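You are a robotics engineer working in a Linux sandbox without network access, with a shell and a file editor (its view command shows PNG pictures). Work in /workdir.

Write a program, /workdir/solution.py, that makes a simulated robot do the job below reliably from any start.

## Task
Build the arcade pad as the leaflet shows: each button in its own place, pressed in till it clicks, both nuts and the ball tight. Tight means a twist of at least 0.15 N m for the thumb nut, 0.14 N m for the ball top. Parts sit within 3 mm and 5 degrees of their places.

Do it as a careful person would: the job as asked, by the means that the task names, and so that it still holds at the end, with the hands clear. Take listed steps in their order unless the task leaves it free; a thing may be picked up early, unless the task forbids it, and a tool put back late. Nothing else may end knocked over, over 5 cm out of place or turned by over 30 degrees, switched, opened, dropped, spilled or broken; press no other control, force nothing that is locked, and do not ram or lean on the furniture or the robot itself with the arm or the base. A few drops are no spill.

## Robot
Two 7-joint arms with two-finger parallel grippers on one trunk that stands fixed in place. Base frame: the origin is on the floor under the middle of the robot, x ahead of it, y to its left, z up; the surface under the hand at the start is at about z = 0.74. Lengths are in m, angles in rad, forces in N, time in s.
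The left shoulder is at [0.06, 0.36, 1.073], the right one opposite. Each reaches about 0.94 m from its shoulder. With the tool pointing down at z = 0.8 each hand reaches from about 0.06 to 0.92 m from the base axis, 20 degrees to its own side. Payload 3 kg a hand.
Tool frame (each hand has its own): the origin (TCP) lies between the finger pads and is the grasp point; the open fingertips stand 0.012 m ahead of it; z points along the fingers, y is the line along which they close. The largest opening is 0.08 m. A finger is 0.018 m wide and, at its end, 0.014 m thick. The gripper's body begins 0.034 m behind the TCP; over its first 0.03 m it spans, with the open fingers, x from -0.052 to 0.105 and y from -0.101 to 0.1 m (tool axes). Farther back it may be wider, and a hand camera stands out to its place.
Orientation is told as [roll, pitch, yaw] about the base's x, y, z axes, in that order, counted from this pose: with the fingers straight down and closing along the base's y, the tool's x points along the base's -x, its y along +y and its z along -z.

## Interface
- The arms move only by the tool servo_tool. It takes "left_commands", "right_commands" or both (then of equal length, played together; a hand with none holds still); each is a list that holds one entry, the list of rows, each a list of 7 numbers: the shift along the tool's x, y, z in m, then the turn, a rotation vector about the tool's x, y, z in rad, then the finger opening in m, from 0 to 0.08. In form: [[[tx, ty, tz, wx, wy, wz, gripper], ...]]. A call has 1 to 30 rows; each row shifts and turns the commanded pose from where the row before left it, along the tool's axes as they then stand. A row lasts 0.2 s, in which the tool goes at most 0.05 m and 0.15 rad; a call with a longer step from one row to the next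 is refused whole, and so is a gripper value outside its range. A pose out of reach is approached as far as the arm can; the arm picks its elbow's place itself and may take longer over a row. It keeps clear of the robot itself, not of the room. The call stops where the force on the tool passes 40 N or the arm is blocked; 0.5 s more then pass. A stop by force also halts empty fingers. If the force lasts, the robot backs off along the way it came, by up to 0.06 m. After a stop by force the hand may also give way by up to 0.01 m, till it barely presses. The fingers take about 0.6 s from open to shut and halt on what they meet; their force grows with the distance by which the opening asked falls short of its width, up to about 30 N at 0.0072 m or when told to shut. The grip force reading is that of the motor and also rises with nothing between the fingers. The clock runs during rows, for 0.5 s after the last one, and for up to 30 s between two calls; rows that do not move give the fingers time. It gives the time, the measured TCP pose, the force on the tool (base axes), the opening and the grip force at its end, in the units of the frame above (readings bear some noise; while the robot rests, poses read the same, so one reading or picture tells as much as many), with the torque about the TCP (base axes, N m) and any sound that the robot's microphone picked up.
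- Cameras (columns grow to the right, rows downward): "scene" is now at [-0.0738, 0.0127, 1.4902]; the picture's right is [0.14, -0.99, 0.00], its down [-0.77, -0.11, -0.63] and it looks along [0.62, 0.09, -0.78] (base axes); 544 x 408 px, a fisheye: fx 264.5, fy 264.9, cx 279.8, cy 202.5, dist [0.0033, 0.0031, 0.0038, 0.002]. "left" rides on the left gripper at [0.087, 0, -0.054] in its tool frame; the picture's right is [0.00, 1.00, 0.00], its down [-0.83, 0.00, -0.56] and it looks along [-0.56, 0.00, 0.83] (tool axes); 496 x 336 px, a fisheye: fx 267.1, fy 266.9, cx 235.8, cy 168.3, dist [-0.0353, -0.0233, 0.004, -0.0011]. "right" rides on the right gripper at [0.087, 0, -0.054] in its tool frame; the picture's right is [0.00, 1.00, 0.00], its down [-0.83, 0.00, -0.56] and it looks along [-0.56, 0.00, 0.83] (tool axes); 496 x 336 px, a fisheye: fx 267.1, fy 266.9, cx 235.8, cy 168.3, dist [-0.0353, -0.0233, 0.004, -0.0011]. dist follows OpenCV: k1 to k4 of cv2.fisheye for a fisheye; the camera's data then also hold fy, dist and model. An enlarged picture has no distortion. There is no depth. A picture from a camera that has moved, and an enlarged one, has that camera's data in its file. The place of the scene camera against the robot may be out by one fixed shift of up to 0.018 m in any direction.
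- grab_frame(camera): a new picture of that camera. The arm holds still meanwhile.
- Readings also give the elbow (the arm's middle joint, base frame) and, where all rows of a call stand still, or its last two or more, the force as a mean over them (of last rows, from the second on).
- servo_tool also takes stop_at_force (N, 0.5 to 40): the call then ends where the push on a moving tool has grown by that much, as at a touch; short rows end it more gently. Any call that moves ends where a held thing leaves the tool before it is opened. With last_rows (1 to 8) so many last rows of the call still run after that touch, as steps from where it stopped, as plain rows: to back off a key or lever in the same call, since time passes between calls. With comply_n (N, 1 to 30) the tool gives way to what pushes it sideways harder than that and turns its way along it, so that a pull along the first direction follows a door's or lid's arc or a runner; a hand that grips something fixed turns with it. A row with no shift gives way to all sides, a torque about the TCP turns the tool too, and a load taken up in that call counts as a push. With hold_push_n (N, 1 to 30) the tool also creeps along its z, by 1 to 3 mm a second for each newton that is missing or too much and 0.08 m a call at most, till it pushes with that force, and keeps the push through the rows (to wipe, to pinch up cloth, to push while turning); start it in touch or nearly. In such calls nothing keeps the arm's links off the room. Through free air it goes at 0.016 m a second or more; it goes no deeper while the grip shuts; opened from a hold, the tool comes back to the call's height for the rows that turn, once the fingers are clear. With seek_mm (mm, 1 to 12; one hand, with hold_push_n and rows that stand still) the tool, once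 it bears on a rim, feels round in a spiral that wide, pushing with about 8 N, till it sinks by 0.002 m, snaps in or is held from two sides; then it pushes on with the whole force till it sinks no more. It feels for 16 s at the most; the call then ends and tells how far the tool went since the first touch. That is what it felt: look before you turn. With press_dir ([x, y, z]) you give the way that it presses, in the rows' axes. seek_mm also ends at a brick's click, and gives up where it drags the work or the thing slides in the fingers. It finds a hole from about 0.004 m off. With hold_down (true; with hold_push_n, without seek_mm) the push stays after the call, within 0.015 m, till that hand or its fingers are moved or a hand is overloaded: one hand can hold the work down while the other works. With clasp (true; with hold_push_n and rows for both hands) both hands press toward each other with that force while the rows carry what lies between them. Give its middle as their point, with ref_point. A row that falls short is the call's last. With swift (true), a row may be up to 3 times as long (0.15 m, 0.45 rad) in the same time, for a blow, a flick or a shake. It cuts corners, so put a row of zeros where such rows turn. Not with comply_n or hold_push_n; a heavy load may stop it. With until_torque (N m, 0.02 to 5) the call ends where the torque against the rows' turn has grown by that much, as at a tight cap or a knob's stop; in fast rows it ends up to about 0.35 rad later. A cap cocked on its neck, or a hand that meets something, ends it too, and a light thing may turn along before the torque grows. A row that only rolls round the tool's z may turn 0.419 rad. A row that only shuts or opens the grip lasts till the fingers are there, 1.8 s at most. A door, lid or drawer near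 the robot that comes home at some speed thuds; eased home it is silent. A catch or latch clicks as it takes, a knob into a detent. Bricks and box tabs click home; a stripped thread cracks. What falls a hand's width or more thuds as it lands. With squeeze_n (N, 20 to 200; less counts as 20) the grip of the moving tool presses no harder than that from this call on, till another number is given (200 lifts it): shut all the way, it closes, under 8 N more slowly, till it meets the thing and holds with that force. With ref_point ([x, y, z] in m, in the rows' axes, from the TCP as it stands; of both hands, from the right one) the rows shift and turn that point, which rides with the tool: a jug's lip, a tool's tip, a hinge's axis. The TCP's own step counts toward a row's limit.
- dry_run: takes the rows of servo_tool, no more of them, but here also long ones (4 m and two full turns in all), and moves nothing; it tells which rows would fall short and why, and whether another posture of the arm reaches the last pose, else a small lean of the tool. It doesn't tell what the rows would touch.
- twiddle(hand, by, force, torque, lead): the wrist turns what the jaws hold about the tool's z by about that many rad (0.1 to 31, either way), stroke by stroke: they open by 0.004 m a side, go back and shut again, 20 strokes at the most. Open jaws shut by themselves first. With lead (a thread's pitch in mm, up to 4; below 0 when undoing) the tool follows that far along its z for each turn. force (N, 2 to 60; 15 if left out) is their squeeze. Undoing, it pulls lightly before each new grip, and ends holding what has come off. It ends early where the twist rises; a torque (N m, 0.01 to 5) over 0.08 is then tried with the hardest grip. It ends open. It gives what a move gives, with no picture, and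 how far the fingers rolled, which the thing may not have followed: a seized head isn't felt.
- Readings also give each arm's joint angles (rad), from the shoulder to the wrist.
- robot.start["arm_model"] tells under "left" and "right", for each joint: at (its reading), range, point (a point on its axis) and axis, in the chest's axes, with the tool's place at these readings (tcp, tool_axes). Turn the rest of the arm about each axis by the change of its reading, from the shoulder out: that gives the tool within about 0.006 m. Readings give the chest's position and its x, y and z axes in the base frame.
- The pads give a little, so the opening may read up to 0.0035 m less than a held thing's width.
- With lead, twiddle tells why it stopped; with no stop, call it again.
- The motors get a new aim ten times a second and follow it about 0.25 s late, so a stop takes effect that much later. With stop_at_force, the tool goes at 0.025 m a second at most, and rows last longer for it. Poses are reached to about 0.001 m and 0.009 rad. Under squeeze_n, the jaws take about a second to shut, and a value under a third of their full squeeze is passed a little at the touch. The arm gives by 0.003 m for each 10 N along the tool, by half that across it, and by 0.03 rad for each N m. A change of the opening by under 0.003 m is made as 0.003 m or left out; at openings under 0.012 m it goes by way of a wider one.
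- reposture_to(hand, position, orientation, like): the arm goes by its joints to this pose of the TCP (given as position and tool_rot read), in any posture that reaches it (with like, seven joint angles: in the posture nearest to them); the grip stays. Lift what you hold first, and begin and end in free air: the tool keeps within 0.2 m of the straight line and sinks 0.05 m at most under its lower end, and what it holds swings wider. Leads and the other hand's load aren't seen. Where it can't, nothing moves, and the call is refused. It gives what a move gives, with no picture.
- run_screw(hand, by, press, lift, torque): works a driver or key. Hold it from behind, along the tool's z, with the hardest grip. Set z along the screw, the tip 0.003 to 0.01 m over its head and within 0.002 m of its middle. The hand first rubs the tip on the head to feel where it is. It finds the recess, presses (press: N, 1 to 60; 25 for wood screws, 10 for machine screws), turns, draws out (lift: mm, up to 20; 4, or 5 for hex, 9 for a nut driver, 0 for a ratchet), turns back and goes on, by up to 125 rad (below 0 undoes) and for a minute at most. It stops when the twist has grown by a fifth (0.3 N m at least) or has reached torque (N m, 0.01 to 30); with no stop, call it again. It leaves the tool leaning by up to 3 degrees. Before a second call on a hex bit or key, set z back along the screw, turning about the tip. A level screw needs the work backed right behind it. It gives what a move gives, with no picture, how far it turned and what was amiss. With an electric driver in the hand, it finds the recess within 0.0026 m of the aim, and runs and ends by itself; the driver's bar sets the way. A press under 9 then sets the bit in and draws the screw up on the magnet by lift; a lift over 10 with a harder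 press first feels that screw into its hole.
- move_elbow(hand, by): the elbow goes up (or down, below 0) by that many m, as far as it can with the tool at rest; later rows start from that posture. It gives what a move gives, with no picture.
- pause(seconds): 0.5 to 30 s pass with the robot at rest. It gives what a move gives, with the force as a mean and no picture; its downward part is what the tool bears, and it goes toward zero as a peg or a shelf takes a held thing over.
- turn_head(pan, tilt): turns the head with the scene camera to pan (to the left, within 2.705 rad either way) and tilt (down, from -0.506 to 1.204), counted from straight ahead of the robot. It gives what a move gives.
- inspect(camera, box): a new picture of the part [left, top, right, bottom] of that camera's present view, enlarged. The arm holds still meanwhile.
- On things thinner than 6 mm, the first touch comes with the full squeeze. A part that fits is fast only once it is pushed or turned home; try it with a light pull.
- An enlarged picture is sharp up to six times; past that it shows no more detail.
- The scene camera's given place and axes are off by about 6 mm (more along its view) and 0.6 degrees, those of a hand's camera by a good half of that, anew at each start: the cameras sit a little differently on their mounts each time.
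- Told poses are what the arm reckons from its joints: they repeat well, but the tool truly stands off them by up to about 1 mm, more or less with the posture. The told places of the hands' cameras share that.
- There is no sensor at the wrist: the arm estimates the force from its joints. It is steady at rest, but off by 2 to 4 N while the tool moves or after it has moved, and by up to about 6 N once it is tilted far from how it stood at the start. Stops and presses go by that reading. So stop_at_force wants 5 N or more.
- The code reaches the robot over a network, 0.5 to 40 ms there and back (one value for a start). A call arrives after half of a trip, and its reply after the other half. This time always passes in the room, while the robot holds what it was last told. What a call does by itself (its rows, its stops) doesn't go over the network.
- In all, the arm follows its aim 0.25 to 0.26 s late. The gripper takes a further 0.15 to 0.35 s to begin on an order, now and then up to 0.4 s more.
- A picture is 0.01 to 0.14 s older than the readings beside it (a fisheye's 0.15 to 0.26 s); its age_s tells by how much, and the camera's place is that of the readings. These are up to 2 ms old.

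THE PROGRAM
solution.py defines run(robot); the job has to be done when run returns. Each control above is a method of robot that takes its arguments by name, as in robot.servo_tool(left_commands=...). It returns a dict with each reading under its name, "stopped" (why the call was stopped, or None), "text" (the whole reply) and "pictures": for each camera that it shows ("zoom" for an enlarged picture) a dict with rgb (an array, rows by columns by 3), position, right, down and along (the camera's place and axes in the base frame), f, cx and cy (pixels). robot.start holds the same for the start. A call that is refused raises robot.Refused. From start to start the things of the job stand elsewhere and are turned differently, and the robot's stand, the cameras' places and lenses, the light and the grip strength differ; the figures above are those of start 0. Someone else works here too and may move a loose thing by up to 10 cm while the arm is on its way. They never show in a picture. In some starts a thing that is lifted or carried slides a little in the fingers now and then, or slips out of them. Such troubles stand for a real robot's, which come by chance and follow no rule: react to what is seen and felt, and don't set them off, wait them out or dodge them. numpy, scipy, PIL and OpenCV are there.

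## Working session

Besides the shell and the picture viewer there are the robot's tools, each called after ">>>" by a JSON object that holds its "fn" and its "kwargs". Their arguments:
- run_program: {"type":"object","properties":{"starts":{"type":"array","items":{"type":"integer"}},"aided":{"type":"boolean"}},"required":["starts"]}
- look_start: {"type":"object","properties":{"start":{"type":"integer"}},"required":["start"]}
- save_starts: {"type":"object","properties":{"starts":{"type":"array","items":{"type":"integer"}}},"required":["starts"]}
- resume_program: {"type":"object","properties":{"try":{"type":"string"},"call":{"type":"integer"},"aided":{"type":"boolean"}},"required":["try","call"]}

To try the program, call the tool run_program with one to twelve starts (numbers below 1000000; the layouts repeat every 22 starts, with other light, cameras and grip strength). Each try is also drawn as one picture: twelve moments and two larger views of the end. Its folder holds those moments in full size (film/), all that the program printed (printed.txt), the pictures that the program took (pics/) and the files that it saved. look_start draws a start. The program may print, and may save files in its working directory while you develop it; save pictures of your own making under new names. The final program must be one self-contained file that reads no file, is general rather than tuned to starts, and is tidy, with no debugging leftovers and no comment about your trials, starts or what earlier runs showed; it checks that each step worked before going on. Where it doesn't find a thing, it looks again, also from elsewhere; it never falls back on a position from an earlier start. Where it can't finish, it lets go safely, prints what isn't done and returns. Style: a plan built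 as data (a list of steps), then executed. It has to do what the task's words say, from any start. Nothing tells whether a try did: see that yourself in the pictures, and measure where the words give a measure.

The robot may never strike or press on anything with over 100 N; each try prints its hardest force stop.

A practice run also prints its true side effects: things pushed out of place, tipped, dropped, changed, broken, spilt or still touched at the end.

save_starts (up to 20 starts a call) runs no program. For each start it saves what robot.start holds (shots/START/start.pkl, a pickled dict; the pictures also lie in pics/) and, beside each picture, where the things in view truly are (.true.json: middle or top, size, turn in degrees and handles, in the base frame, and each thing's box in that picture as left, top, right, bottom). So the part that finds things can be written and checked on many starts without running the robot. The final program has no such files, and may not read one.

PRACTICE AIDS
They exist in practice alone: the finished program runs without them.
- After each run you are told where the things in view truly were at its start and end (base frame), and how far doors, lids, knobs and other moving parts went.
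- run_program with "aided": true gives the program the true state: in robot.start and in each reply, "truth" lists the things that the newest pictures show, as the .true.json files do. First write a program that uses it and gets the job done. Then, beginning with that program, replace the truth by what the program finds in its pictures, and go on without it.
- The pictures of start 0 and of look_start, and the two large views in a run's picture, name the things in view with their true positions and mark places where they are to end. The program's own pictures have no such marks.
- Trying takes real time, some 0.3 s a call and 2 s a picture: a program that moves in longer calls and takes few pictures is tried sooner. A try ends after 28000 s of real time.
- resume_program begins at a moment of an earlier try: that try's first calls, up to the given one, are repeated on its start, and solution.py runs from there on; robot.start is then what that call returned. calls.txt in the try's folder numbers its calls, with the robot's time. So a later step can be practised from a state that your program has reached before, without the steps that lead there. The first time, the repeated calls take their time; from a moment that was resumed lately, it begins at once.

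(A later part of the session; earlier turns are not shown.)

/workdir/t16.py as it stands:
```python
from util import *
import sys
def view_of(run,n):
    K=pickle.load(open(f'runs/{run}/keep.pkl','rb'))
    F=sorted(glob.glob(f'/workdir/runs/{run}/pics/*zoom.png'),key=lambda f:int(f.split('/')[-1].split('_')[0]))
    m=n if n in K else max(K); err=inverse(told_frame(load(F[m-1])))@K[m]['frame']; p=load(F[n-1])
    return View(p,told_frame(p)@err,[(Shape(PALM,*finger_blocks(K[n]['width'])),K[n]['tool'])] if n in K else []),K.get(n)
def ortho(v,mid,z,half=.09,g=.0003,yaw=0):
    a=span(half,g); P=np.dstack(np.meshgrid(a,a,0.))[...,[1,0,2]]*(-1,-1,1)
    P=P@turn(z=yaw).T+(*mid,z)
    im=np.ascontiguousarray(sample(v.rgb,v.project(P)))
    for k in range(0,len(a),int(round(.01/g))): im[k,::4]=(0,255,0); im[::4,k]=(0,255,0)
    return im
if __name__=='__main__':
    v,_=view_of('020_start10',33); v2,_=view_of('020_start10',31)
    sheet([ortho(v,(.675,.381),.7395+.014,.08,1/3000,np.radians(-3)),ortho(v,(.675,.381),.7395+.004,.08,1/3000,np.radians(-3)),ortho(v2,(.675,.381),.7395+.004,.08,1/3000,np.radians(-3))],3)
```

```bash
cd /workdir && cat src/h_job.py
```

```text
# ---------------------------------------------------------------- the work

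TABLE_HEIGHT = 0.74
SURVEY = ((0.16, 0.04, 0.3), (-0.07, 0.04, 0.4), (-0.07, 0.36, 0.4), (0.15, 0.34, 0.4))
SECOND_SURVEY = ((0.05, 0.2, 0.2), (-0.15, 0.2, 0.3), (0.0, 0.52, 0.3), (0.2, 0.2, 0.1))
CASE_SLACK = (3 * MM, 3 * MM, 2 * MM, 0.003, 0.003, 0.01)
REACHES = (1.5, 1, 0.6, 0.4)
PROBES = ((0, 0), (1.2, 0), (-1.2, 0), (0, 1.2), (0, -1.2), (2.2, 0), (-2.2, 0))
TIGHTENING_TORQUE = 0.2
THREAD_PITCH = 1.0
PROUD = 1.8 * MM
ATTEMPTS = 6


@dataclass
class Step:
    name: str
    kind: Kind
    colour: str
    place: tuple            # x, y and z of the seat in the case's frame, mm
    fasten: object          # the method of Job that makes it fast


class Job:
    def __init__(self, robot, plan):
        self.hands = [Hand(robot, "right"), Hand(robot, "left")]
        self.bench = Bench([Part(step.name, step.kind, step.colour) for step in plan])
        self.hand = self.hands[0]   # the one at work; the other one waits at its home
        self.part = None            # the one last picked up

    # ---- moving about

    def travel(self, hand, target):
        if hand is not self.hand:
            self.travel(self.hand, self.hand.home)
            self.hand = hand
        hand.raise_elbow()
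        *over, target = plan_route(hand, target, self.bench.obstacles())
        hand.move(*over)
        hand.raise_elbow()
        hand.move(target, stride=0.02)

    def view_of(self, hand, point, distance, half_width, yaw=0.0, lean=0.3):
        for farther in np.arange(6) * 0.03:
            tool = hand.aimed_at(point, distance + farther, yaw, lean)
            if gaps(hand.skin(tool, WIDE_OPEN), self.bench.obstacles()).min() > 20 * MM:
                break
        self.travel(hand, tool)
        return hand.look(point, half_width)

    def nearest_hand(self, point):
        return min(self.hands, key=lambda hand: norm(point - hand.shoulder))

    # ---- finding things

    def prepare(self):
        """Finds the case, sets both cameras right on it, and finds the parts."""
        bench, views, heights = self.bench, [], []
        self.hands[1].move(self.hands[1].home)
        self.find_case(self.hand)
        for hand in self.hands:
            self.travel(hand, hand.aimed_at(bench.case[:3, 3], 0.265))
            bench.case = hand.calibrate(bench.case)
            heights.append(bench.case[2, 3])
            log("calibrated", hand.name, bench.case[:3, 3] * 1000, hand.camera_error[:3, 3] * 1000)  #DBG
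            views += self.survey(hand, SURVEY)
        bench.case = upright(*bench.case[:2, 3], np.mean(heights), heading(bench.case))
        bench.note_leaflet(self.view_of(self.hand, carry(bench.case, (0.33, 0, 0.05)), 0.42, 0.3, lean=-0.45))
        bench.identify(views)
        if bench.missing():
            log("missing", [part.name for part in self.bench.missing()])  #DBG
            views += [view for hand in self.hands for view in self.survey(hand, SECOND_SURVEY)]
            bench.identify(views)
        bench.note_layout(views)

    def find_case(self, hand):
        level = TABLE_HEIGHT + CASE_HEIGHT
        for y, yaws in product((0.05, 0.2, -0.1), (span(0.2, 0.02), span(np.pi, 0.02))):
            point = np.array([0.68, y, level])
            view = self.view_of(hand, point, 0.36, 0.3, lean=0.2)
            for _, guess in Plan(view, point, 0.4, 3 * MM).scan(CASE_FACE.rows, yaws, 2):
                found = sight_case(view, guess, self.bench.built_on)
                log("case?", found.frame[:3, 3] * 1000, heading(found.frame), found.support)  #DBG
                if found.support > 0.65:
                    self.bench.place_case(found.frame)
                    return
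        raise Trouble("the case is not to be seen")

    def survey(self, hand, stations):
        return [self.view_of(hand, carry(self.bench.case, (x, y * hand.side, -CASE_HEIGHT)), 0.32, 0.3, lean=lean)
                for x, y, lean in stations]

    def examine(self, part, trace):
        """Looks closely from three sides for a part that may lie near this pose, turned in any way."""
        middle = trace[:3, 3] + UP * 10 * MM
        hand = self.nearest_hand(middle)
        views = [self.view_of(hand, middle, 0.22, part.kind.frame_size + 30 * MM, hand.bearing(middle) + hand.handed * swing, lean)
                 for swing, lean in ((0.6, 0.1), (-0.9, 0.45), (-2.3, 0))]
        self.bench.place_near(views, part, trace)

    def sweeps(self, part):
        """Sets of views in which to seek a part: round the place where it was last seen, then all over."""
        if part.last_seen is not None:
            near = np.r_[part.last_seen[:2], self.bench.table]
            hand = self.nearest_hand(near)
            yield [self.view_of(hand, near, 0.3, 0.25, hand.bearing(near) + hand.handed * swing, 0.3) for swing in (0.4, -1.9)]
        for stations, hand in product((SURVEY, SECOND_SURVEY), sorted(self.hands, key=lambda hand: hand is not self.hand)):
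            yield self.survey(hand, stations)

    def look_for(self, part):
        for views in self.sweeps(part):
            self.bench.confirm(views)
            traces = [trace for trace in self.bench.traces(views, part) if self.nearest_hand(trace[:3, 3]).may_reach(trace[:3, 3])]
            log("   traces", part.name, [np.round(trace[:3, 3] * 1000).tolist() for trace in traces], part.last_seen)  #DBG
            for trace in traces[:3]:
                self.examine(part, trace)
                if part.frame is not None:
                    return
        raise Trouble(f"the {part.name} is not to be seen")

    def find_again(self, part, frame):
        """Finds a part that has just been left about here."""
        part.lose(frame)
        middle = part.kind.middle(frame)
        self.examine(part, upright(*middle[:2], self.bench.surface(middle), heading(frame)))
        if part.frame is None:
            self.look_for(part)

    def see_case(self, hand, point, screens=()):
        """The case's pose as the hand's camera sees it from where it is."""
        bench = self.bench
        view, screens = hand.look(point, 0.13), [*bench.built(), *screens]
        found = fit([view], CASE, bench.case, CASE_SLACK, (2, 1.2, 0.8, 0.5), screens)
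        if found.support < 0.6:
            steps = [(*shift, 0, 0, yaw) for shift in plane_steps(12 * MM, MM) for yaw in span(0.04, 0.008)]
            guess = search([view], CASE, bench.case, steps, MM, screens).frame
            found = max(found, fit([view], CASE, guess, CASE_SLACK, (2, 1.2, 0.8, 0.5), screens), key=lambda f: f.support)
        keep(CASE, found.frame, screens)  #DBG
        log("   case", difference(found.frame, bench.case) * 1000, found.support, found.count)  #DBG
        if found.support < 0.45:
            self.find_case(hand)
            raise Trouble("the case has moved")
        bench.place_case(found.frame)
        return found.frame

    def see_load(self, hand):
        """Measures how the held part sits in the fingers; gives its pose."""
        kind, screens = hand.load.kind, self.bench.built()
        view = hand.look(kind.middle(hand.tool @ hand.hold), kind.frame_size)
        expected, spin = hand.tool @ hand.hold, 0.05 if kind.period else 0
        found = fit([view], kind.shape, expected, (2 * MM, 2 * MM, 0.1 * MM, 0.002, 0.002, spin), REACHES, screens)
        log("   load", hand.tool[:3, :3].T @ difference(found.frame, expected)[:3] * 1000, found.support, found.count)  #DBG
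        if found.support < 0.85:
            sway = 0 if kind is BALL else 0.05
            across, hinge, along = hand.tool[:3, :3].T
            steps = [(*(across * x + along * z), *hinge * angle)
                     for x, z, angle in product(span(8 * MM, MM), span(10 * MM, MM), span(6, 1) * sway)]
            guesses = expected, search([view], kind.shape, expected, steps, MM, screens).frame
            slid = max((fit([view], kind.shape, guess, (2 * MM, 2 * MM, 2 * MM, sway, sway, spin), REACHES, screens)
                        for guess in guesses), key=lambda option: option.support)
            log("   slid?", np.ravel(difference(slid.frame, expected).reshape(2, 3) @ hand.tool[:3, :3]) * 1000, slid.support)  #DBG
            found = slid if slid.support > found.support + 0.1 else found
        keep(kind.shape, found.frame, screens)  #DBG
        if found.support < 0.45:
            raise Trouble(f"the {hand.load.name} does not sit right in the fingers")
        hand.hold = inverse(hand.tool) @ found.frame
        return found.frame

    def see_seated(self, part):
        """The part's pose relative to its seat, or None where it is not there."""
        hand, kind, seat = self.hand, part.kind, part.seat
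        frame = self.see_case(hand, carry(self.bench.case, seat[:3, 3])) @ seat
        view = hand.look(kind.middle(frame), kind.frame_size)
        screens = [(CASE_BODY, frame @ inverse(seat)), *self.bench.built(part)] if kind is not LEVER else []
        guess = search([view], kind.shape, frame, np.outer(np.arange(-1, kind.entered + 1, 0.5), UP * MM), MM, screens).frame
        slack = (0.5 * MM, 0.5 * MM, 2 * MM, 0.004, 0.004, 0.02 if kind.period else 0)
        found = fit([view], kind.shape, guess, slack, REACHES, screens)
        keep(kind.shape, found.frame, screens)  #DBG
        log("   seated", part.name, difference(found.frame, frame) * 1000, found.support, found.count)  #DBG
        offset = inverse(frame) @ found.frame
        return offset if found.support > 0.5 and norm(offset[:2, 3]) < 2.5 * MM else None

    def height_of(self, part):
        offset = self.see_seated(part)
        if offset is None:
            raise Trouble(f"the {part.name} is not in its place")
        return offset[2, 3]

    # ---- handling

    def pick_up(self, transfer):
        hand, part, kind, bench = transfer.hand, transfer.part, transfer.part.kind, self.bench
        hand.opening, tool_in_part = transfer.grasp.opening, inverse(transfer.grasp.hold)
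        self.travel(hand, raised(transfer.source @ tool_in_part, HOVER))
        view = hand.look(kind.middle(transfer.source), kind.frame_size + 3 * MM)
        frame = settle([view], kind, transfer.source, bench.screens(part))
        part.lose(frame)
        rating = likeness([view], kind, None, frame, bench.screens())
        keep(kind.shape, frame, bench.screens())  #DBG
        log("   pick", difference(frame, transfer.source) * 1000, rating)  #DBG
        if rating < RECOGNISED:
            raise Trouble(f"the {part.name} has been moved")
        tool = frame @ tool_in_part
        hand.move(raised(tool, HOVER - 15 * MM), stride=5 * MM)
        on_surface = carry(tool, UP * FINGERTIP)[2] < bench.surface(frame[:3, 3]) + 1.5 * MM
        hand.feel(raised(tool, 8 * MM), stride=4 * MM, force=8)
        if not hand.stopped:
            hand.feel(raised(tool, -4 * MM * on_surface), stride=(1 if on_surface else 4) * MM, force=5 if on_surface else 8)
        if hand.tool[2, 3] > tool[2, 3] + 2 * MM:
            raise Trouble(f"something is in the way at the {part.name}")
        hold = inverse(hand.tool) @ frame
        hand.grip(0)
        log("   grip", hand.width * 1000, difference(hand.tool, tool) * 1000)  #DBG
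        if not -7 < hand.width / MM - kind.width < 1.5:
            raise Trouble(f"the {part.name} is not between the fingers")
        self.part = hand.load = part
        hand.hold = nudged(hold, (0, -carry(hold, UP * kind.waist * MM)[1], 0))
        hand.move(raised(tool, HOVER), stride=0.012)

    def slide_clear(self, part):
        """Draws a flat part along under the fingertips, to where the fingers fit in beside it."""
        kind, obstacles, shift = part.kind, self.bench.obstacles(part), plan_slide(self.hands, self.bench, part)
        if shift is None:
            raise Trouble(f"there is no room to take the {part.name}")
        top = carry(part.frame, UP * kind.height * MM)
        options = [(hand, tool_pose(top + UP * FINGERTIP, heading(part.frame) + yaw, lean))
                   for hand, yaw, lean in product(self.hands, np.arange(4) * np.pi / 2, (0, -0.3, 0.3))]
        hand, tool = min(options, key=lambda option: 30 * option[1][2, 2] + sum(
            strain(option[0], nudged(option[1], step + UP * 3 * MM), 0, obstacles, HOVER) for step in (0 * shift, shift)))
        hand.opening = 0
        self.travel(hand, raised(tool, HOVER))
        hand.move(raised(tool, 15 * MM), stride=0.012)
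        if not hand.feel(raised(tool, -10 * MM)):
            hand.play(hand.still(5) + hand.rows([nudged(hand.tool, shift)], max(MM, norm(shift) / 22)), hold_push_n=6)
        hand.move(raised(hand.tool, 15 * MM), stride=5 * MM)
        hand.back_off(HOVER - 15 * MM)
        hand.grip(WIDE_OPEN)
        log("   slid", part.frame[:3, 3] * 1000, shift * 1000)  #DBG
        self.find_again(part, nudged(part.frame, shift))

    def let_go(self, hand, seated=False):
        hand.grip(opening_for(hand.load.kind, 2.5 if seated else 5))
        hand.load = None
        hand.move(raised(hand.tool, HOVER - 15 * MM), stride=0.012)

    def put_down(self, hand, goal):
        part = hand.load
        self.travel(hand, raised(goal @ inverse(hand.hold), 30 * MM))
        self.see_load(hand)
        hand.feel(raised(goal @ inverse(hand.hold), -4 * MM), stride=2 * MM, force=6)
        frame = hand.tool @ hand.hold
        log("   down", difference(frame, goal) * 1000, np.degrees(tilt(goal)))  #DBG
        self.let_go(hand)
        part.frame = upright(*frame[:2, 3], self.bench.table, heading(frame)) if tilt(frame) < LEVEL else frame

    def put_aside(self, hand):
        """Sets the held part down on the table, as near by as there is room."""
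        bench, part = self.bench, hand.load
        spots = free_spots(bench, part, lambda point: -0.2 * norm(point - hand.tool[:3, 3]), 6)
        _, goal = best_rest(hand, part.kind, Grasp(hand.hold, opening_for(part.kind, 5), 0), spots, bench.obstacles())
        if goal is None:
            raise Trouble(f"there is no room to put the {part.name} down")
        self.put_down(hand, goal)

    def put_in(self, hand, seat):
        """Lines the held part up over its seat and guides it in, feeling round if it meets a rim."""
        bench, kind = self.bench, hand.load.kind
        high, low = kind.stations

        def tool_at(height, aside=(0, 0)):
            return raised(case @ seat, height * MM) @ inverse(hand.hold) @ pose((aside[0] * MM, aside[1] * MM, 0))

        def measure():
            frame = self.see_load(hand)
            seen = self.see_case(hand, carry(bench.case, seat[:3, 3]), [(kind.shape, frame)])
            log("   off", difference(frame, seen @ seat) * 1000)  #DBG
            return seen

        case = bench.case
        self.travel(hand, tool_at(high))
        case = measure()
        if kind.threaded and tilt(tool_at(0) @ pose(rotation=FINGERS_DOWN)) > 0.04:
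            raise Trouble(f"the {hand.load.name} is askew in the fingers")
        hand.feel(tool_at(high - 3), tool_at(low), stride=3 * MM, force=8)
        for aside in PROBES:
            case = measure()
            hand.feel(tool_at(low - 2, aside), tool_at(kind.release, aside), force=7)
            height = (hand.tool @ hand.hold - case @ seat)[2, 3] / MM
            log("   in", aside, height, hand.force, hand.stopped[:40])  #DBG
            if height < kind.entered:
                return
            hand.move(tool_at(max(low, height + 3)), stride=2 * MM)
        raise Trouble(f"the {hand.load.name} does not go in")

    def attend(self, part):
        """Brings an empty hand over a part that is in its seat, as if it had just let go of it."""
        frame, obstacles = self.bench.case @ part.seat, self.bench.obstacles(part)
        options = [(*best_turn(hand, part.kind, grasp, frame, obstacles, True), hand, grasp)
                   for hand, grasp in product(self.hands, grasps(part.kind, True, False))]
        _, spin, hand, grasp = min(options, key=lambda option: option[0] + option[3].effort)
        hand.opening, hand.hold = grasp.opening, inverse(spin @ inverse(grasp.hold))
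        self.travel(hand, raised(frame @ inverse(hand.hold), HOVER))

    # ---- fastening

    def leave(self, part):
        if self.hand.load:
            self.let_go(self.hand, seated=True)

    def screw_tight(self, part):
        hand, kind, felt = self.hand, part.kind, 0
        straight = tool_pose(UP * (kind.waist * MM + FINGERTIP - kind.bite * MM), hand.yaw(hand.tool) - heading(self.bench.case))
        for _ in range(10):
            if not hand.load:
                height = self.height_of(part)
                hand.move(raised(self.bench.case @ part.seat @ straight, max(0, height)), stride=4 * MM)
                felt = felt + 1 if height < 0.8 * MM else felt
                if height < 1.2 * MM and felt >= 3:
                    break
            hand.call("twiddle", hand=hand.name, by=31, force=15, torque=TIGHTENING_TORQUE, lead=THREAD_PITCH)
            log("   twiddle", (hand.tool - self.bench.case @ part.seat @ straight)[:3, 3] * 1000, hand.reply.get("fingers rolled"), hand.reply.get("strokes"), hand.twist)  #DBG
            felt = 3 if "torque asked" in hand.stopped else felt
            hand.load, hand.opening = None, opening_for(kind, 6)
            hand.unwind()
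            hand.move(pose(hand.tool[:3, 3], (self.bench.case @ straight)[:3, :3]))
        else:
            raise Trouble(f"the {part.name} does not get tight")
        if kind is NUT:
            hand.grip(0)
            hand.roll(1.2, 0.12)
            hand.grip(opening_for(kind, 6))
        hand.move(raised(hand.tool, HOVER - 15 * MM), stride=0.012)

    def click_in(self, part):
        hand = self.hand
        self.leave(part)
        self.height_of(part)
        top = carry(self.bench.case @ part.seat, UP * part.kind.height * MM)
        touch = pose(top - hand.tool[:3, 2] * FINGERTIP, hand.tool[:3, :3])
        hand.grip(0)
        hand.move(raised(touch, 10 * MM), stride=0.012)
        for force in (27, 35):
            if not self.clicked():
                hand.feel(raised(touch, -25 * MM), stride=2 * MM, force=force)
                log("   press", difference(hand.tool, touch)[:3] * 1000, hand.force)  #DBG
                hand.move(raised(touch, 10 * MM), stride=0.012)
        hand.opening = opening_for(part.kind, 7)
        hand.move(raised(touch, 30 * MM), stride=8 * MM)
        if not self.clicked():
            raise Trouble(f"the {part.name} does not click")

    def clicked(self):
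        return any("snap" in sound for hand in self.hands for sound in hand.sounds)

    # ---- the steps

    def deliver(self, step, seat):
        """Brings a part for this step into its seat; the hand still holds it then."""
        bench, hands = self.bench, self.hands
        for _ in range(7):
            fitting = [part for part in bench.parts if part.name == step.name and part.seat is None]
            if all(part.frame is None for part in fitting):
                self.look_for(fitting[0])
            fitting, goal = [part for part in fitting if part.frame is not None], bench.case @ seat
            transfer = easiest(plan_delivery(hands, bench, part, goal) for part in fitting)
            if transfer.part is None and step.kind.rest:
                self.slide_clear(fitting[0])
                continue
            if transfer.part is None:
                transfer = easiest(plan_righting(hands, bench, part) for part in fitting if tilt(part.frame) > LEVEL)
            if transfer.part is None:
                transfer = easiest(plan_clearing(hands, bench, part, goal) for part in fitting)
            if transfer.part is None:
                break
            log(transfer.part.name, transfer.hand.name, "effort", transfer.effort, "lean", np.arctan2(transfer.grasp.hold[0, 2], -transfer.grasp.hold[2, 2]), "from", transfer.source[:2, 3], "relay" if transfer.spot is not None else "")  #DBG
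            self.pick_up(transfer)
            if transfer.spot is None:
                self.put_in(transfer.hand, seat @ transfer.turn)
                transfer.part.seat = seat
                return
            self.put_down(transfer.hand, transfer.spot @ transfer.turn)
            if tilt(transfer.source) > LEVEL:
                self.find_again(transfer.part, transfer.part.frame)
        raise Trouble(f"no hand can bring the {step.name} to its place")

    def recover(self, step, seat):
        """Frees the working hand after a mishap and finds what has got lost; tells whether the seat is taken."""
        hand, part = self.hand, self.part
        hand.play(hand.still(3))
        if hand.load and (part.seat is not None or hand.width < (part.kind.width - 7) * MM):
            hand.load.lose(hand.tool)
            hand.load = None
        if not hand.load:
            hand.grip(hand.width + 10 * MM)
        hand.back_off(HOVER)
        if hand.load:
            self.put_aside(hand)
            self.find_again(part, part.frame)
        if part and part.frame is None and part.name == step.name:
            if part.seat is not None or norm((part.last_seen - carry(self.bench.case, seat[:3, 3]))[:2]) < 30 * MM:
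                part.seat = seat
                self.attend(part)
                offset = self.see_seated(part)
                if offset is not None and offset[2, 3] < (PROUD if step.fasten is Job.leave else part.kind.entered * MM):
                    return True
                part.seat = None
                part.lose(self.hand.tool)
        for lost in self.bench.missing():
            if lost.last_seen is not None:
                self.look_for(lost)
        return False

    def carry_out(self, step):
        seat, self.part = pose(np.array(step.place) * MM), None
        for hand in self.hands:
            hand.sounds.clear()
        for attempt in range(ATTEMPTS):
            dump(self)  #DBG
            try:
                if not attempt or not self.recover(step, seat):
                    self.deliver(step, seat)
                step.fasten(self, self.part)
                if self.height_of(self.part) > PROUD:
                    raise Trouble(f"the {step.name} stands proud of its place")
                return
            except Trouble as trouble:
                reason = trouble
                log("TROUBLE", trouble)  #DBG
        raise reason

    def withdraw(self):
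        """Leaves both hands empty and clear of the work."""
        for action in (lambda: self.hand.load and self.put_aside(self.hand), lambda: self.travel(self.hand, self.hand.home)):
            try:
                action()
            except Trouble as trouble:
                print("While withdrawing:", trouble)


# ---------------------------------------------------------------- the leaflet

PLAN = [
    Step("lever unit", LEVER, "grey", (*LEVER_AT, -20.2), Job.leave),
    Step("lever plate", PLATE, "grey", (*LEVER_AT, 0), Job.leave),
    *(Step("thumb nut", NUT, "brass", (*stud, 5), Job.screw_tight) for stud in STUDS),
    *(Step(f"small {colour} button", SMALL_BUTTON, colour, (*hole, -20), Job.click_in)
      for colour, hole in zip(("white", "white", "orange"), SMALL_HOLES)),
    *(Step(f"large {colour} button", LARGE_BUTTON, colour, (*hole, -20), Job.click_in)
      for colour, hole in zip(("red", "red", "yellow", "yellow", "green", "green", "blue", "blue"), LARGE_HOLES)),
    Step("shaft sleeve", SLEEVE, "red", (*LEVER_AT, 0), Job.leave),
    Step("dust washer", WASHER, "black", (*LEVER_AT, 5), Job.leave),
    Step("ball top", BALL, "red", (*LEVER_AT, 40.3), Job.screw_tight),
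]


def run(robot):
    job, done = Job(robot, PLAN), 0
    try:
        job.prepare()
        for step in PLAN:
            job.carry_out(step)
            done += 1
        print("The arcade pad is built.")
    except Trouble as trouble:
        print(f"Stopped, as {trouble}. Not done:", ", ".join(step.name for step in PLAN[done:]))
    job.withdraw()
```

```bash
cd /workdir && cat src/f_bench.py; cat dev.py t18.py
```

```text
# ---------------------------------------------------------------- what stands where

RECOGNISED = 0.45
SURE = 0.6
LEVEL = 0.08    # the tilt under which a part counts as upright
COLOURS = {"red": (2, 12), "orange": (24, 9), "yellow": (48, 9), "brass": (42, 14), "green": (128, 30), "blue": (220, 25)}


def has_colour(name, hue, saturation, brightness):
    if name in COLOURS:
        return saturation > 0.3 and abs(wrap(hue - COLOURS[name][0], 360)) < COLOURS[name][1]
    return saturation < 0.2 and {"white": brightness > 0.9, "grey": brightness > 0.3, "black": brightness < 0.65}[name]


@dataclass(eq=False)
class Part:
    name: str
    kind: Kind
    colour: str
    frame: np.ndarray = None    # where it lies loose; None while it is not known
    seat: np.ndarray = None     # where it sits once built in, in the case's frame
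    last_seen: np.ndarray = None

    def lose(self, frame):
        self.frame, self.last_seen = None, frame[:3, 3]


def likeness(views, kind, colour, frame, screens):
    """From 0 to 1: how well the views that show this place agree with such a part (of any colour, if None)."""
    scores, coloured = [], False
    for view in views:
        rows = view.edges(kind.shape, frame, screens)
        painted = carry(frame, kind.painted[:, :3])
        painted = painted[view.sees(painted, screens)]
        if len(painted) > len(kind.painted) / 2 and len(rows) > 20:
            blur = max(0.7, 0.2 * MM / view.pixel_size(frame[:3, 3]))
            sharp = fit([view], kind.shape, frame, (0.3 * MM,) * 3 + (0,) * 3, (1,), screens).support
            scores.append((view.agreement(rows, frame[None], blur)[0] + sharp) / 2)
            coloured = coloured or colour is None or has_colour(colour, *view.colour(painted))
    return (np.mean(scores) + np.max(scores)) / 2 if coloured else 0.0


def settle(views, kind, frame, screens, within=4 * MM):
    """The exact pose of a part that stands about here."""
    nearest = max(views, key=lambda view: len(view.edges(kind.shape, frame, screens)) / norm(view.eye - frame[:3, 3]))
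    frame = search([nearest], kind.shape, frame, plane_steps(within, MM), MM, screens).frame
    slack = (3 * MM, 3 * MM, 0.3 * MM, 0, 0, 0.1 if kind.period or (tilt(frame) > LEVEL and kind is not BALL) else 0)
    return fit(views, kind.shape, frame, slack, (2, 1.2, 0.7), screens).frame


def shows_colour(views, kind, colour, middle, screens=()):
    """Whether every view that shows this point has the part's colour round it."""
    points = middle + kind.painted[:, :3] * (0.8, 0.8, 0)
    showing = [view for view in views if view.sees(middle[None], screens)[0]]
    return bool(showing) and all(has_colour(colour, *view.colour(points)) for view in showing)


def any_pose(views, kind, spot, steps, screens):
    """The pose of a part that rests, turned in any way, on one of the places that these steps from a spot lead to."""
    axes = [axis for axis in directions(0.12 if kind.period else 0.22) if axis[2] >= np.cos(kind.most_tilt)]
    starts = [kind.tipped(spot, np.arccos(axis[2]), np.arctan2(axis[1], axis[0])) for axis in axes]
    guesses = sorted((search(views, kind.shape, start, steps, 2 * MM, detail=70) for start in starts), key=lambda guess: -guess.support)
    slack = (3 * MM, 3 * MM, 1.5 * MM) + (0.15 if kind.most_tilt else 0,) * 3
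    frames = [fit(views, kind.shape, guess.frame, slack, (3, 2, 2, 1.2, 0.7), screens).frame for guess in guesses[:20]]
    if "SHOW" in globals(): print([(round(np.degrees(tilt(f))), round(g.support, 2), round(likeness(views, kind, None, f, screens), 2)) for f, g in zip(frames, guesses)][:SHOW])  #DBG

    def merit(frame):
        sunk = kind.tipped(spot, tilt(frame))[2, 3] + steps[:, 2].min() - frame[2, 3] > 2.2 * MM
        return likeness(views, kind, None, frame, screens) - sunk

    frame = max(frames, key=merit)
    if kind is BALL:
        return ball_by_hole(views, carry(frame, UP * BALL.waist * MM), screens)
    return frame if kind.period else pose(frame[:3, 3], axis_turn(frame[:3, 2]))


def ball_by_hole(views, centre, screens):
    """The ball's pose with its hole at the dark spot that the views show; upright if they show none."""
    holes = []
    for view in views:
        ways = directions(0.06)
        ways = ways[(ways @ unit(view.eye - centre) > 0.35) & view.sees(centre + ways * BALL.radius * MM, screens)]
        red = sample(view.image, view.project(centre + ways * BALL.waist * MM))[:, 0] if len(ways) else np.zeros(0)
        around = ways @ ways.T > np.cos(0.45)
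        holes.extend(ways[red < 0.7 * (around @ red) / around.sum(1)])
    log("   hole", len(holes), np.median(holes, axis=0) if holes else None, np.std(holes, axis=0) if holes else None)  #DBG
    axis = -unit(np.median(holes, axis=0)) if len(holes) > 5 else UP
    return pose(centre - axis * BALL.waist * MM, axis_turn(axis))


@dataclass
class Bench:
    parts: list
    case: np.ndarray = None
    furniture: dict = field(default_factory=dict)
    area: tuple = None      # the corners of the part of the table on which the kit was laid out

    @property
    def table(self):
        return self.case[2, 3] - CASE_HEIGHT

    @property
    def fixtures(self):
        return [(CASE_BODY, self.case), *self.furniture.items()]

    def loose(self, but=None):
        return [part for part in self.parts if part.frame is not None and part is not but]

    def built_on(self, case, but=None):
        return [(part.kind.shape, case @ part.seat) for part in self.parts if part.seat is not None and part is not but]

    def built(self, but=None):
        return self.built_on(self.case, but)

    def screens(self, but=None):
        """All that stands on the table, as (shape, pose) pairs."""
        return self.fixtures + self.built(but) + [(part.kind.shape, part.frame) for part in self.loose(but)]

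    def obstacles(self, but=None):
        return [] if self.case is None else [(TABLE, self.case), *self.screens(but)]

    def surface(self, point):
        """The height of the case's top, if the point is over that, or else the table's."""
        over_case = CASE_BODY.distance(carry(inverse(self.case), point) * (1, 1, 0)) < MM
        return self.case[2, 3] if over_case else self.table

    def inset(self, point):
        """How far the point is inside the area on which the kit was laid out."""
        return min(*(point[:2] - self.area[0]), *(self.area[1] - point[:2]))

    def missing(self):
        return [part for part in self.parts if part.frame is None and part.seat is None]

    def place_case(self, frame):
        """Notes where the case stands now; its height is known better from before."""
        self.case = upright(*frame[:2, 3], (frame if self.case is None else self.case)[2, 3], heading(frame))

    def note_layout(self, views):
        places = [self.case[:2, 3], *(part.frame[:2, 3] for part in self.loose())]
        self.area = np.min(places, axis=0), np.max(places, axis=0)
        for part in self.loose():
            if part.kind is WASHER:
                self.note_stand(views, part.frame)
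            if part.kind is PLATE:
                self.furniture[RACK] = raised(part.frame, -PLATE.rest * MM)

    def note_leaflet(self, view):
        guess = self.case @ pose((0.24, 0, 4 * MM - CASE_HEIGHT), turn(y=-LEAFLET_LEAN))
        steps = [(x, y, 0, 0, 0, yaw) for x, y, yaw in product(span(0.08, 0.005), span(0.22, 0.005), span(0.3, 0.03))]
        guess = search([view], LEAFLET, guess, steps, 0.005).frame
        self.furniture[LEAFLET] = fit([view], LEAFLET, guess, (0.01, 0.01, MM, 0, 0, 0.05), (6, 4, 2)).frame

    def note_stand(self, views, washer):
        views = [view for view in views if view.sees(washer[None, :3, 3])[0]]
        guesses = [upright(*washer[:2, 3], self.table, yaw) for yaw in np.arange(0, np.pi, 0.03)]
        self.furniture[STAND] = max(guesses, key=lambda guess: sum(
            view.agreement(STAND_TOP.rows, guess[None], 1.5)[0] for view in views))

    def hints(self, views, kind, colours, levels, least):
        """Vacant places for upright parts of this kind with their feet at these heights, the likeliest first."""
        yaws = np.arange(0, kind.period, 0.05) if kind.period else [0.0]
        hints, places = [], []
        for view, level in product(views, levels):
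            plan = Plan(view, (*self.case[:2, 3], level + kind.outline[0, 2]), 0.72, 1.5 * MM, self.fixtures)
            for score, frame in plan.scan(kind.outline, yaws, 30):
                seen = view.colour(carry(frame, kind.painted[:, :3]))
                if (score > least and any(has_colour(colour, *seen) for colour in colours) and self.is_vacant(kind, frame)
                        and level + kind.outline[0, 2] < self.surface(frame[:3, 3]) + 45 * MM):
                    hints.append((score, frame))
        for _, frame in sorted(hints, key=lambda hint: -hint[0]):
            if all(norm(frame[:2, 3] - other[:2, 3]) > 5 * MM for other in places):
                places.append(frame)
        return places

    def traces(self, views, part):
        """Spots near which the views show something like this part, upright or not."""
        kind, screens, traces = part.kind, self.screens(), []
        levels = [self.table, self.table + (kind.radius * MM - kind.outline[0, 2] if kind.lying else kind.rest * MM)]
        if part.last_seen is not None and CASE_BODY.distance(carry(inverse(self.case), part.last_seen) * (1, 1, 0)) < 60 * MM:
            levels += [level + CASE_HEIGHT for level in levels]
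        for frame in self.hints(views, kind, [part.colour], levels, 0.15):
            if (all(norm(frame[:2, 3] - trace[:2, 3]) > 18 * MM for trace in traces)
                    and shows_colour(views, kind, part.colour, carry(frame, UP * (kind.outline[0, 2] - MM)), screens)):
                traces.append(upright(*frame[:2, 3], self.surface(frame[:3, 3]), heading(frame)))
        return traces

    def place_near(self, views, part, spot):
        """Gives the part its pose if these close views show it near the spot."""
        kind, screens = part.kind, self.screens(part)
        lifts = np.arange(0, max(6, kind.rest) + 2, 3) if spot[2, 3] < self.table + MM else np.arange(-18, 19, 3)
        steps = np.array(list(product(span(26, 2), span(26, 2), lifts))) * MM
        middles = spot[:3, 3] + steps + UP * min(kind.height / 2, kind.radius) * MM
        likely = [room > 3 * MM and shows_colour(views, kind, part.colour, middle) for middle, room in zip(middles, self.room_at(middles))]
        if not any(likely):
            return
        frame = any_pose(views, kind, spot, steps[likely], screens)
        rating = likeness(views, kind, part.colour, frame, screens)
        keep(kind.shape, frame, screens)  #DBG
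        log("   examined", part.name, spot[:3, 3] * 1000, frame[:3, 3] * 1000, np.degrees(tilt(frame)), np.degrees(heading(frame)), rating)  #DBG
        if rating > SURE:
            part.frame = upright(*frame[:3, 3], heading(frame)) if tilt(frame) < LEVEL else frame

    def confirm(self, views):
        """Takes those parts for lost that are not where these views should show them."""
        for part in self.loose():
            kind, screens = part.kind, self.screens(part)
            showing = [view for view in views if norm(view.eye - part.frame[:3, 3]) < 0.4
                       and view.sees(carry(part.frame, kind.outline[:, :3]), screens).all()]
            if showing and likeness(showing, kind, None, settle(showing, kind, part.frame, screens), screens) < RECOGNISED:
                log("   gone", part.name, part.frame[:3, 3] * 1000)  #DBG
                part.lose(part.frame)

    def identify(self, views):
        """Gives a place to each missing part that the views show as it is laid out."""
        missing = self.missing()
        spots, offers = [], {}
        for kind in dict.fromkeys(part.kind for part in missing):
            wanted = [part for part in missing if part.kind is kind]
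            for frame in self.hints(views, kind, [part.colour for part in wanted], [self.table + kind.rest * MM], 0.25)[:8 + 2 * len(wanted)]:
                near = [view for view in views if view.sees(raised(frame, kind.outline[0, 2])[None, :3, 3], self.fixtures)[0]]
                if not near:
                    continue
                frame = settle(near, kind, frame, self.fixtures)
                rating = {colour: likeness(near, kind, colour, frame, self.fixtures) for colour in {part.colour for part in wanted}}
                if max(rating.values()) < RECOGNISED:
                    continue
                spot = next((i for i, other in enumerate(spots) if norm(other - frame[:2, 3]) < 25 * MM), len(spots))
                spots[spot:spot + 1] = spots[spot:spot + 1] or [frame[:2, 3]]
                for part in wanted:
                    if rating[part.colour] > offers.get((part, spot), (RECOGNISED,))[0]:
                        offers[part, spot] = rating[part.colour], frame
        scores = [[offers.get((part, spot), (0,))[0] for spot in range(len(spots))] for part in missing]
        for row, spot in zip(*linear_sum_assignment(np.reshape(scores, (len(missing), len(spots))), maximize=True)):
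            missing[row].frame = offers.get((missing[row], spot), (0, None))[1]
        if len(missing)>15: self.scores=np.array(scores)  #DBG
        if 0 < len(self.missing()) < len(missing):
            self.identify(views)

    def room_at(self, points):
        """The distance of each point from the nearest part."""
        placed = self.built() + [(part.kind.shape, part.frame) for part in self.loose()]
        return np.min([np.ones(len(points)), *(shape.distance(carry(inverse(frame), points)) for shape, frame in placed)], axis=0)

    def is_vacant(self, kind, frame):
        return self.room_at(carry(frame, np.outer(np.linspace(-10, kind.height + 10, 6), UP * MM))).min() > 5 * MM



import pickle, glob, json, time
def base_job(robot,i):
    class R0: start=pickle.load(open(f'/workdir/shots/{i}/start.pkl','rb'))
    job=Job(R0,PLAN)
    for h in job.hands: h.robot=robot; h.note(robot.start); h.opening=min(.08,h.width)
    return job
def restored(robot,i,f):
    job=base_job(robot,i); S=pickle.load(open(f,'rb')); b=job.bench
    for p,(a,c,d) in zip(b.parts,S['parts']): p.frame,p.seat,p.last_seen=a,c,d
    b.case,b.area=S['case'],S['area']; b.furniture={globals()[k]:v for k,v in S['furniture'].items()}
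    for h,(m,e) in zip(job.hands,S['hands']):
        h.mount,h.camera_error=m,e
        if h.name==S['hand']: job.hand=h
    return job
def from_keep(robot,i,run):
    job=base_job(robot,i); b=job.bench; w=pickle.load(open('/workdir/worlds.pkl','rb'))[i]
    K=pickle.load(open(f'/workdir/runs/{run}/keep.pkl','rb'))
    F=sorted(glob.glob(f'/workdir/runs/{run}/pics/*zoom.json'),key=lambda f:int(f.split('/')[-1].split('_')[0]))
    for h in job.hands:
        n=max(k for k in K if K[k]['hand']==h.name); told=told_frame(json.load(open(F[n-1])))
        h.camera_error=inverse(told)@K[n]['frame']; h.mount=inverse(K[n]['tool'])@told
    b.case=upright(*w['case'][:3,3],heading(w['case'])); b.furniture={LEAFLET:w['leaflet'],STAND:w['stand'],RACK:upright(*w['frames'][1][:2,3],b.table,heading(w['frames'][1]))}
    P=[f[:2,3] for f in w['frames']]; b.area=np.min(P,0),np.max(P,0)
    for p,f in zip(b.parts,w['frames']): p.frame=f
    return job
from t16 import *
import lib,time
exec(open('dev.py').read())
class R: start=pickle.load(open('shots/6/start.pkl','rb'))
J=restored(R,6,'runs/022_start6/state_01969.pkl'); B=J.bench
B.parts[2].frame=pose((.4865,.2835,.7554),axis_turn(np.array([.003,.01,-.99995])))
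B.parts[12].frame=pose((.6145,-.2015,.7699),axis_turn(np.array([-.025,.008,-.9997])))
sl=B.parts[15]; print([np.round(t[:3,3]*1000) for t in B.traces([view_of('022_start6',k)[0] for k in (98,99)],sl)])
sl.frame=SLEEVE.tipped(upright(.565,.272,B.table,-1.7),np.pi/2)
def lean(T): return round(np.arctan2(T[2,0],-T[2,2])*-1,2)
for p,st in zip(B.parts,PLAN):
    if tilt(p.frame)<LEVEL and not p.kind.rest: continue
    t=time.time(); tr=plan_delivery(J.hands,B,p,B.case@pose(np.array(st.place)*MM)); t1=time.time()-t; how='deliver'
    if tr.part is None and not p.kind.rest: tr=plan_righting(J.hands,B,p); how='right'
    if tr.part is None: print(p.name,round(np.degrees(tilt(p.frame))),'NONE',round(t1),round(time.time()-t)); continue
    a=tr.source@inverse(tr.grasp.hold); h=tr.hand
    s=f'{p.name} tilt {np.degrees(tilt(p.frame)):.0f} {how} {h.name} e {tr.effort:.1f} pick lean {lean(a)} swing {h.yaw(a)-h.bearing(a[:3,3]):.1f}'
    if tr.spot is not None:
        g=tr.spot@tr.turn; b=g@inverse(tr.grasp.hold); s+=f' -> tilt {np.degrees(tilt(g)):.0f} lean {lean(b)} swing {h.yaw(b)-h.bearing(b[:3,3]):.1f} at {g[:2,3].round(2)}'
    print(s,round(t1),round(time.time()-t),flush=True)
```

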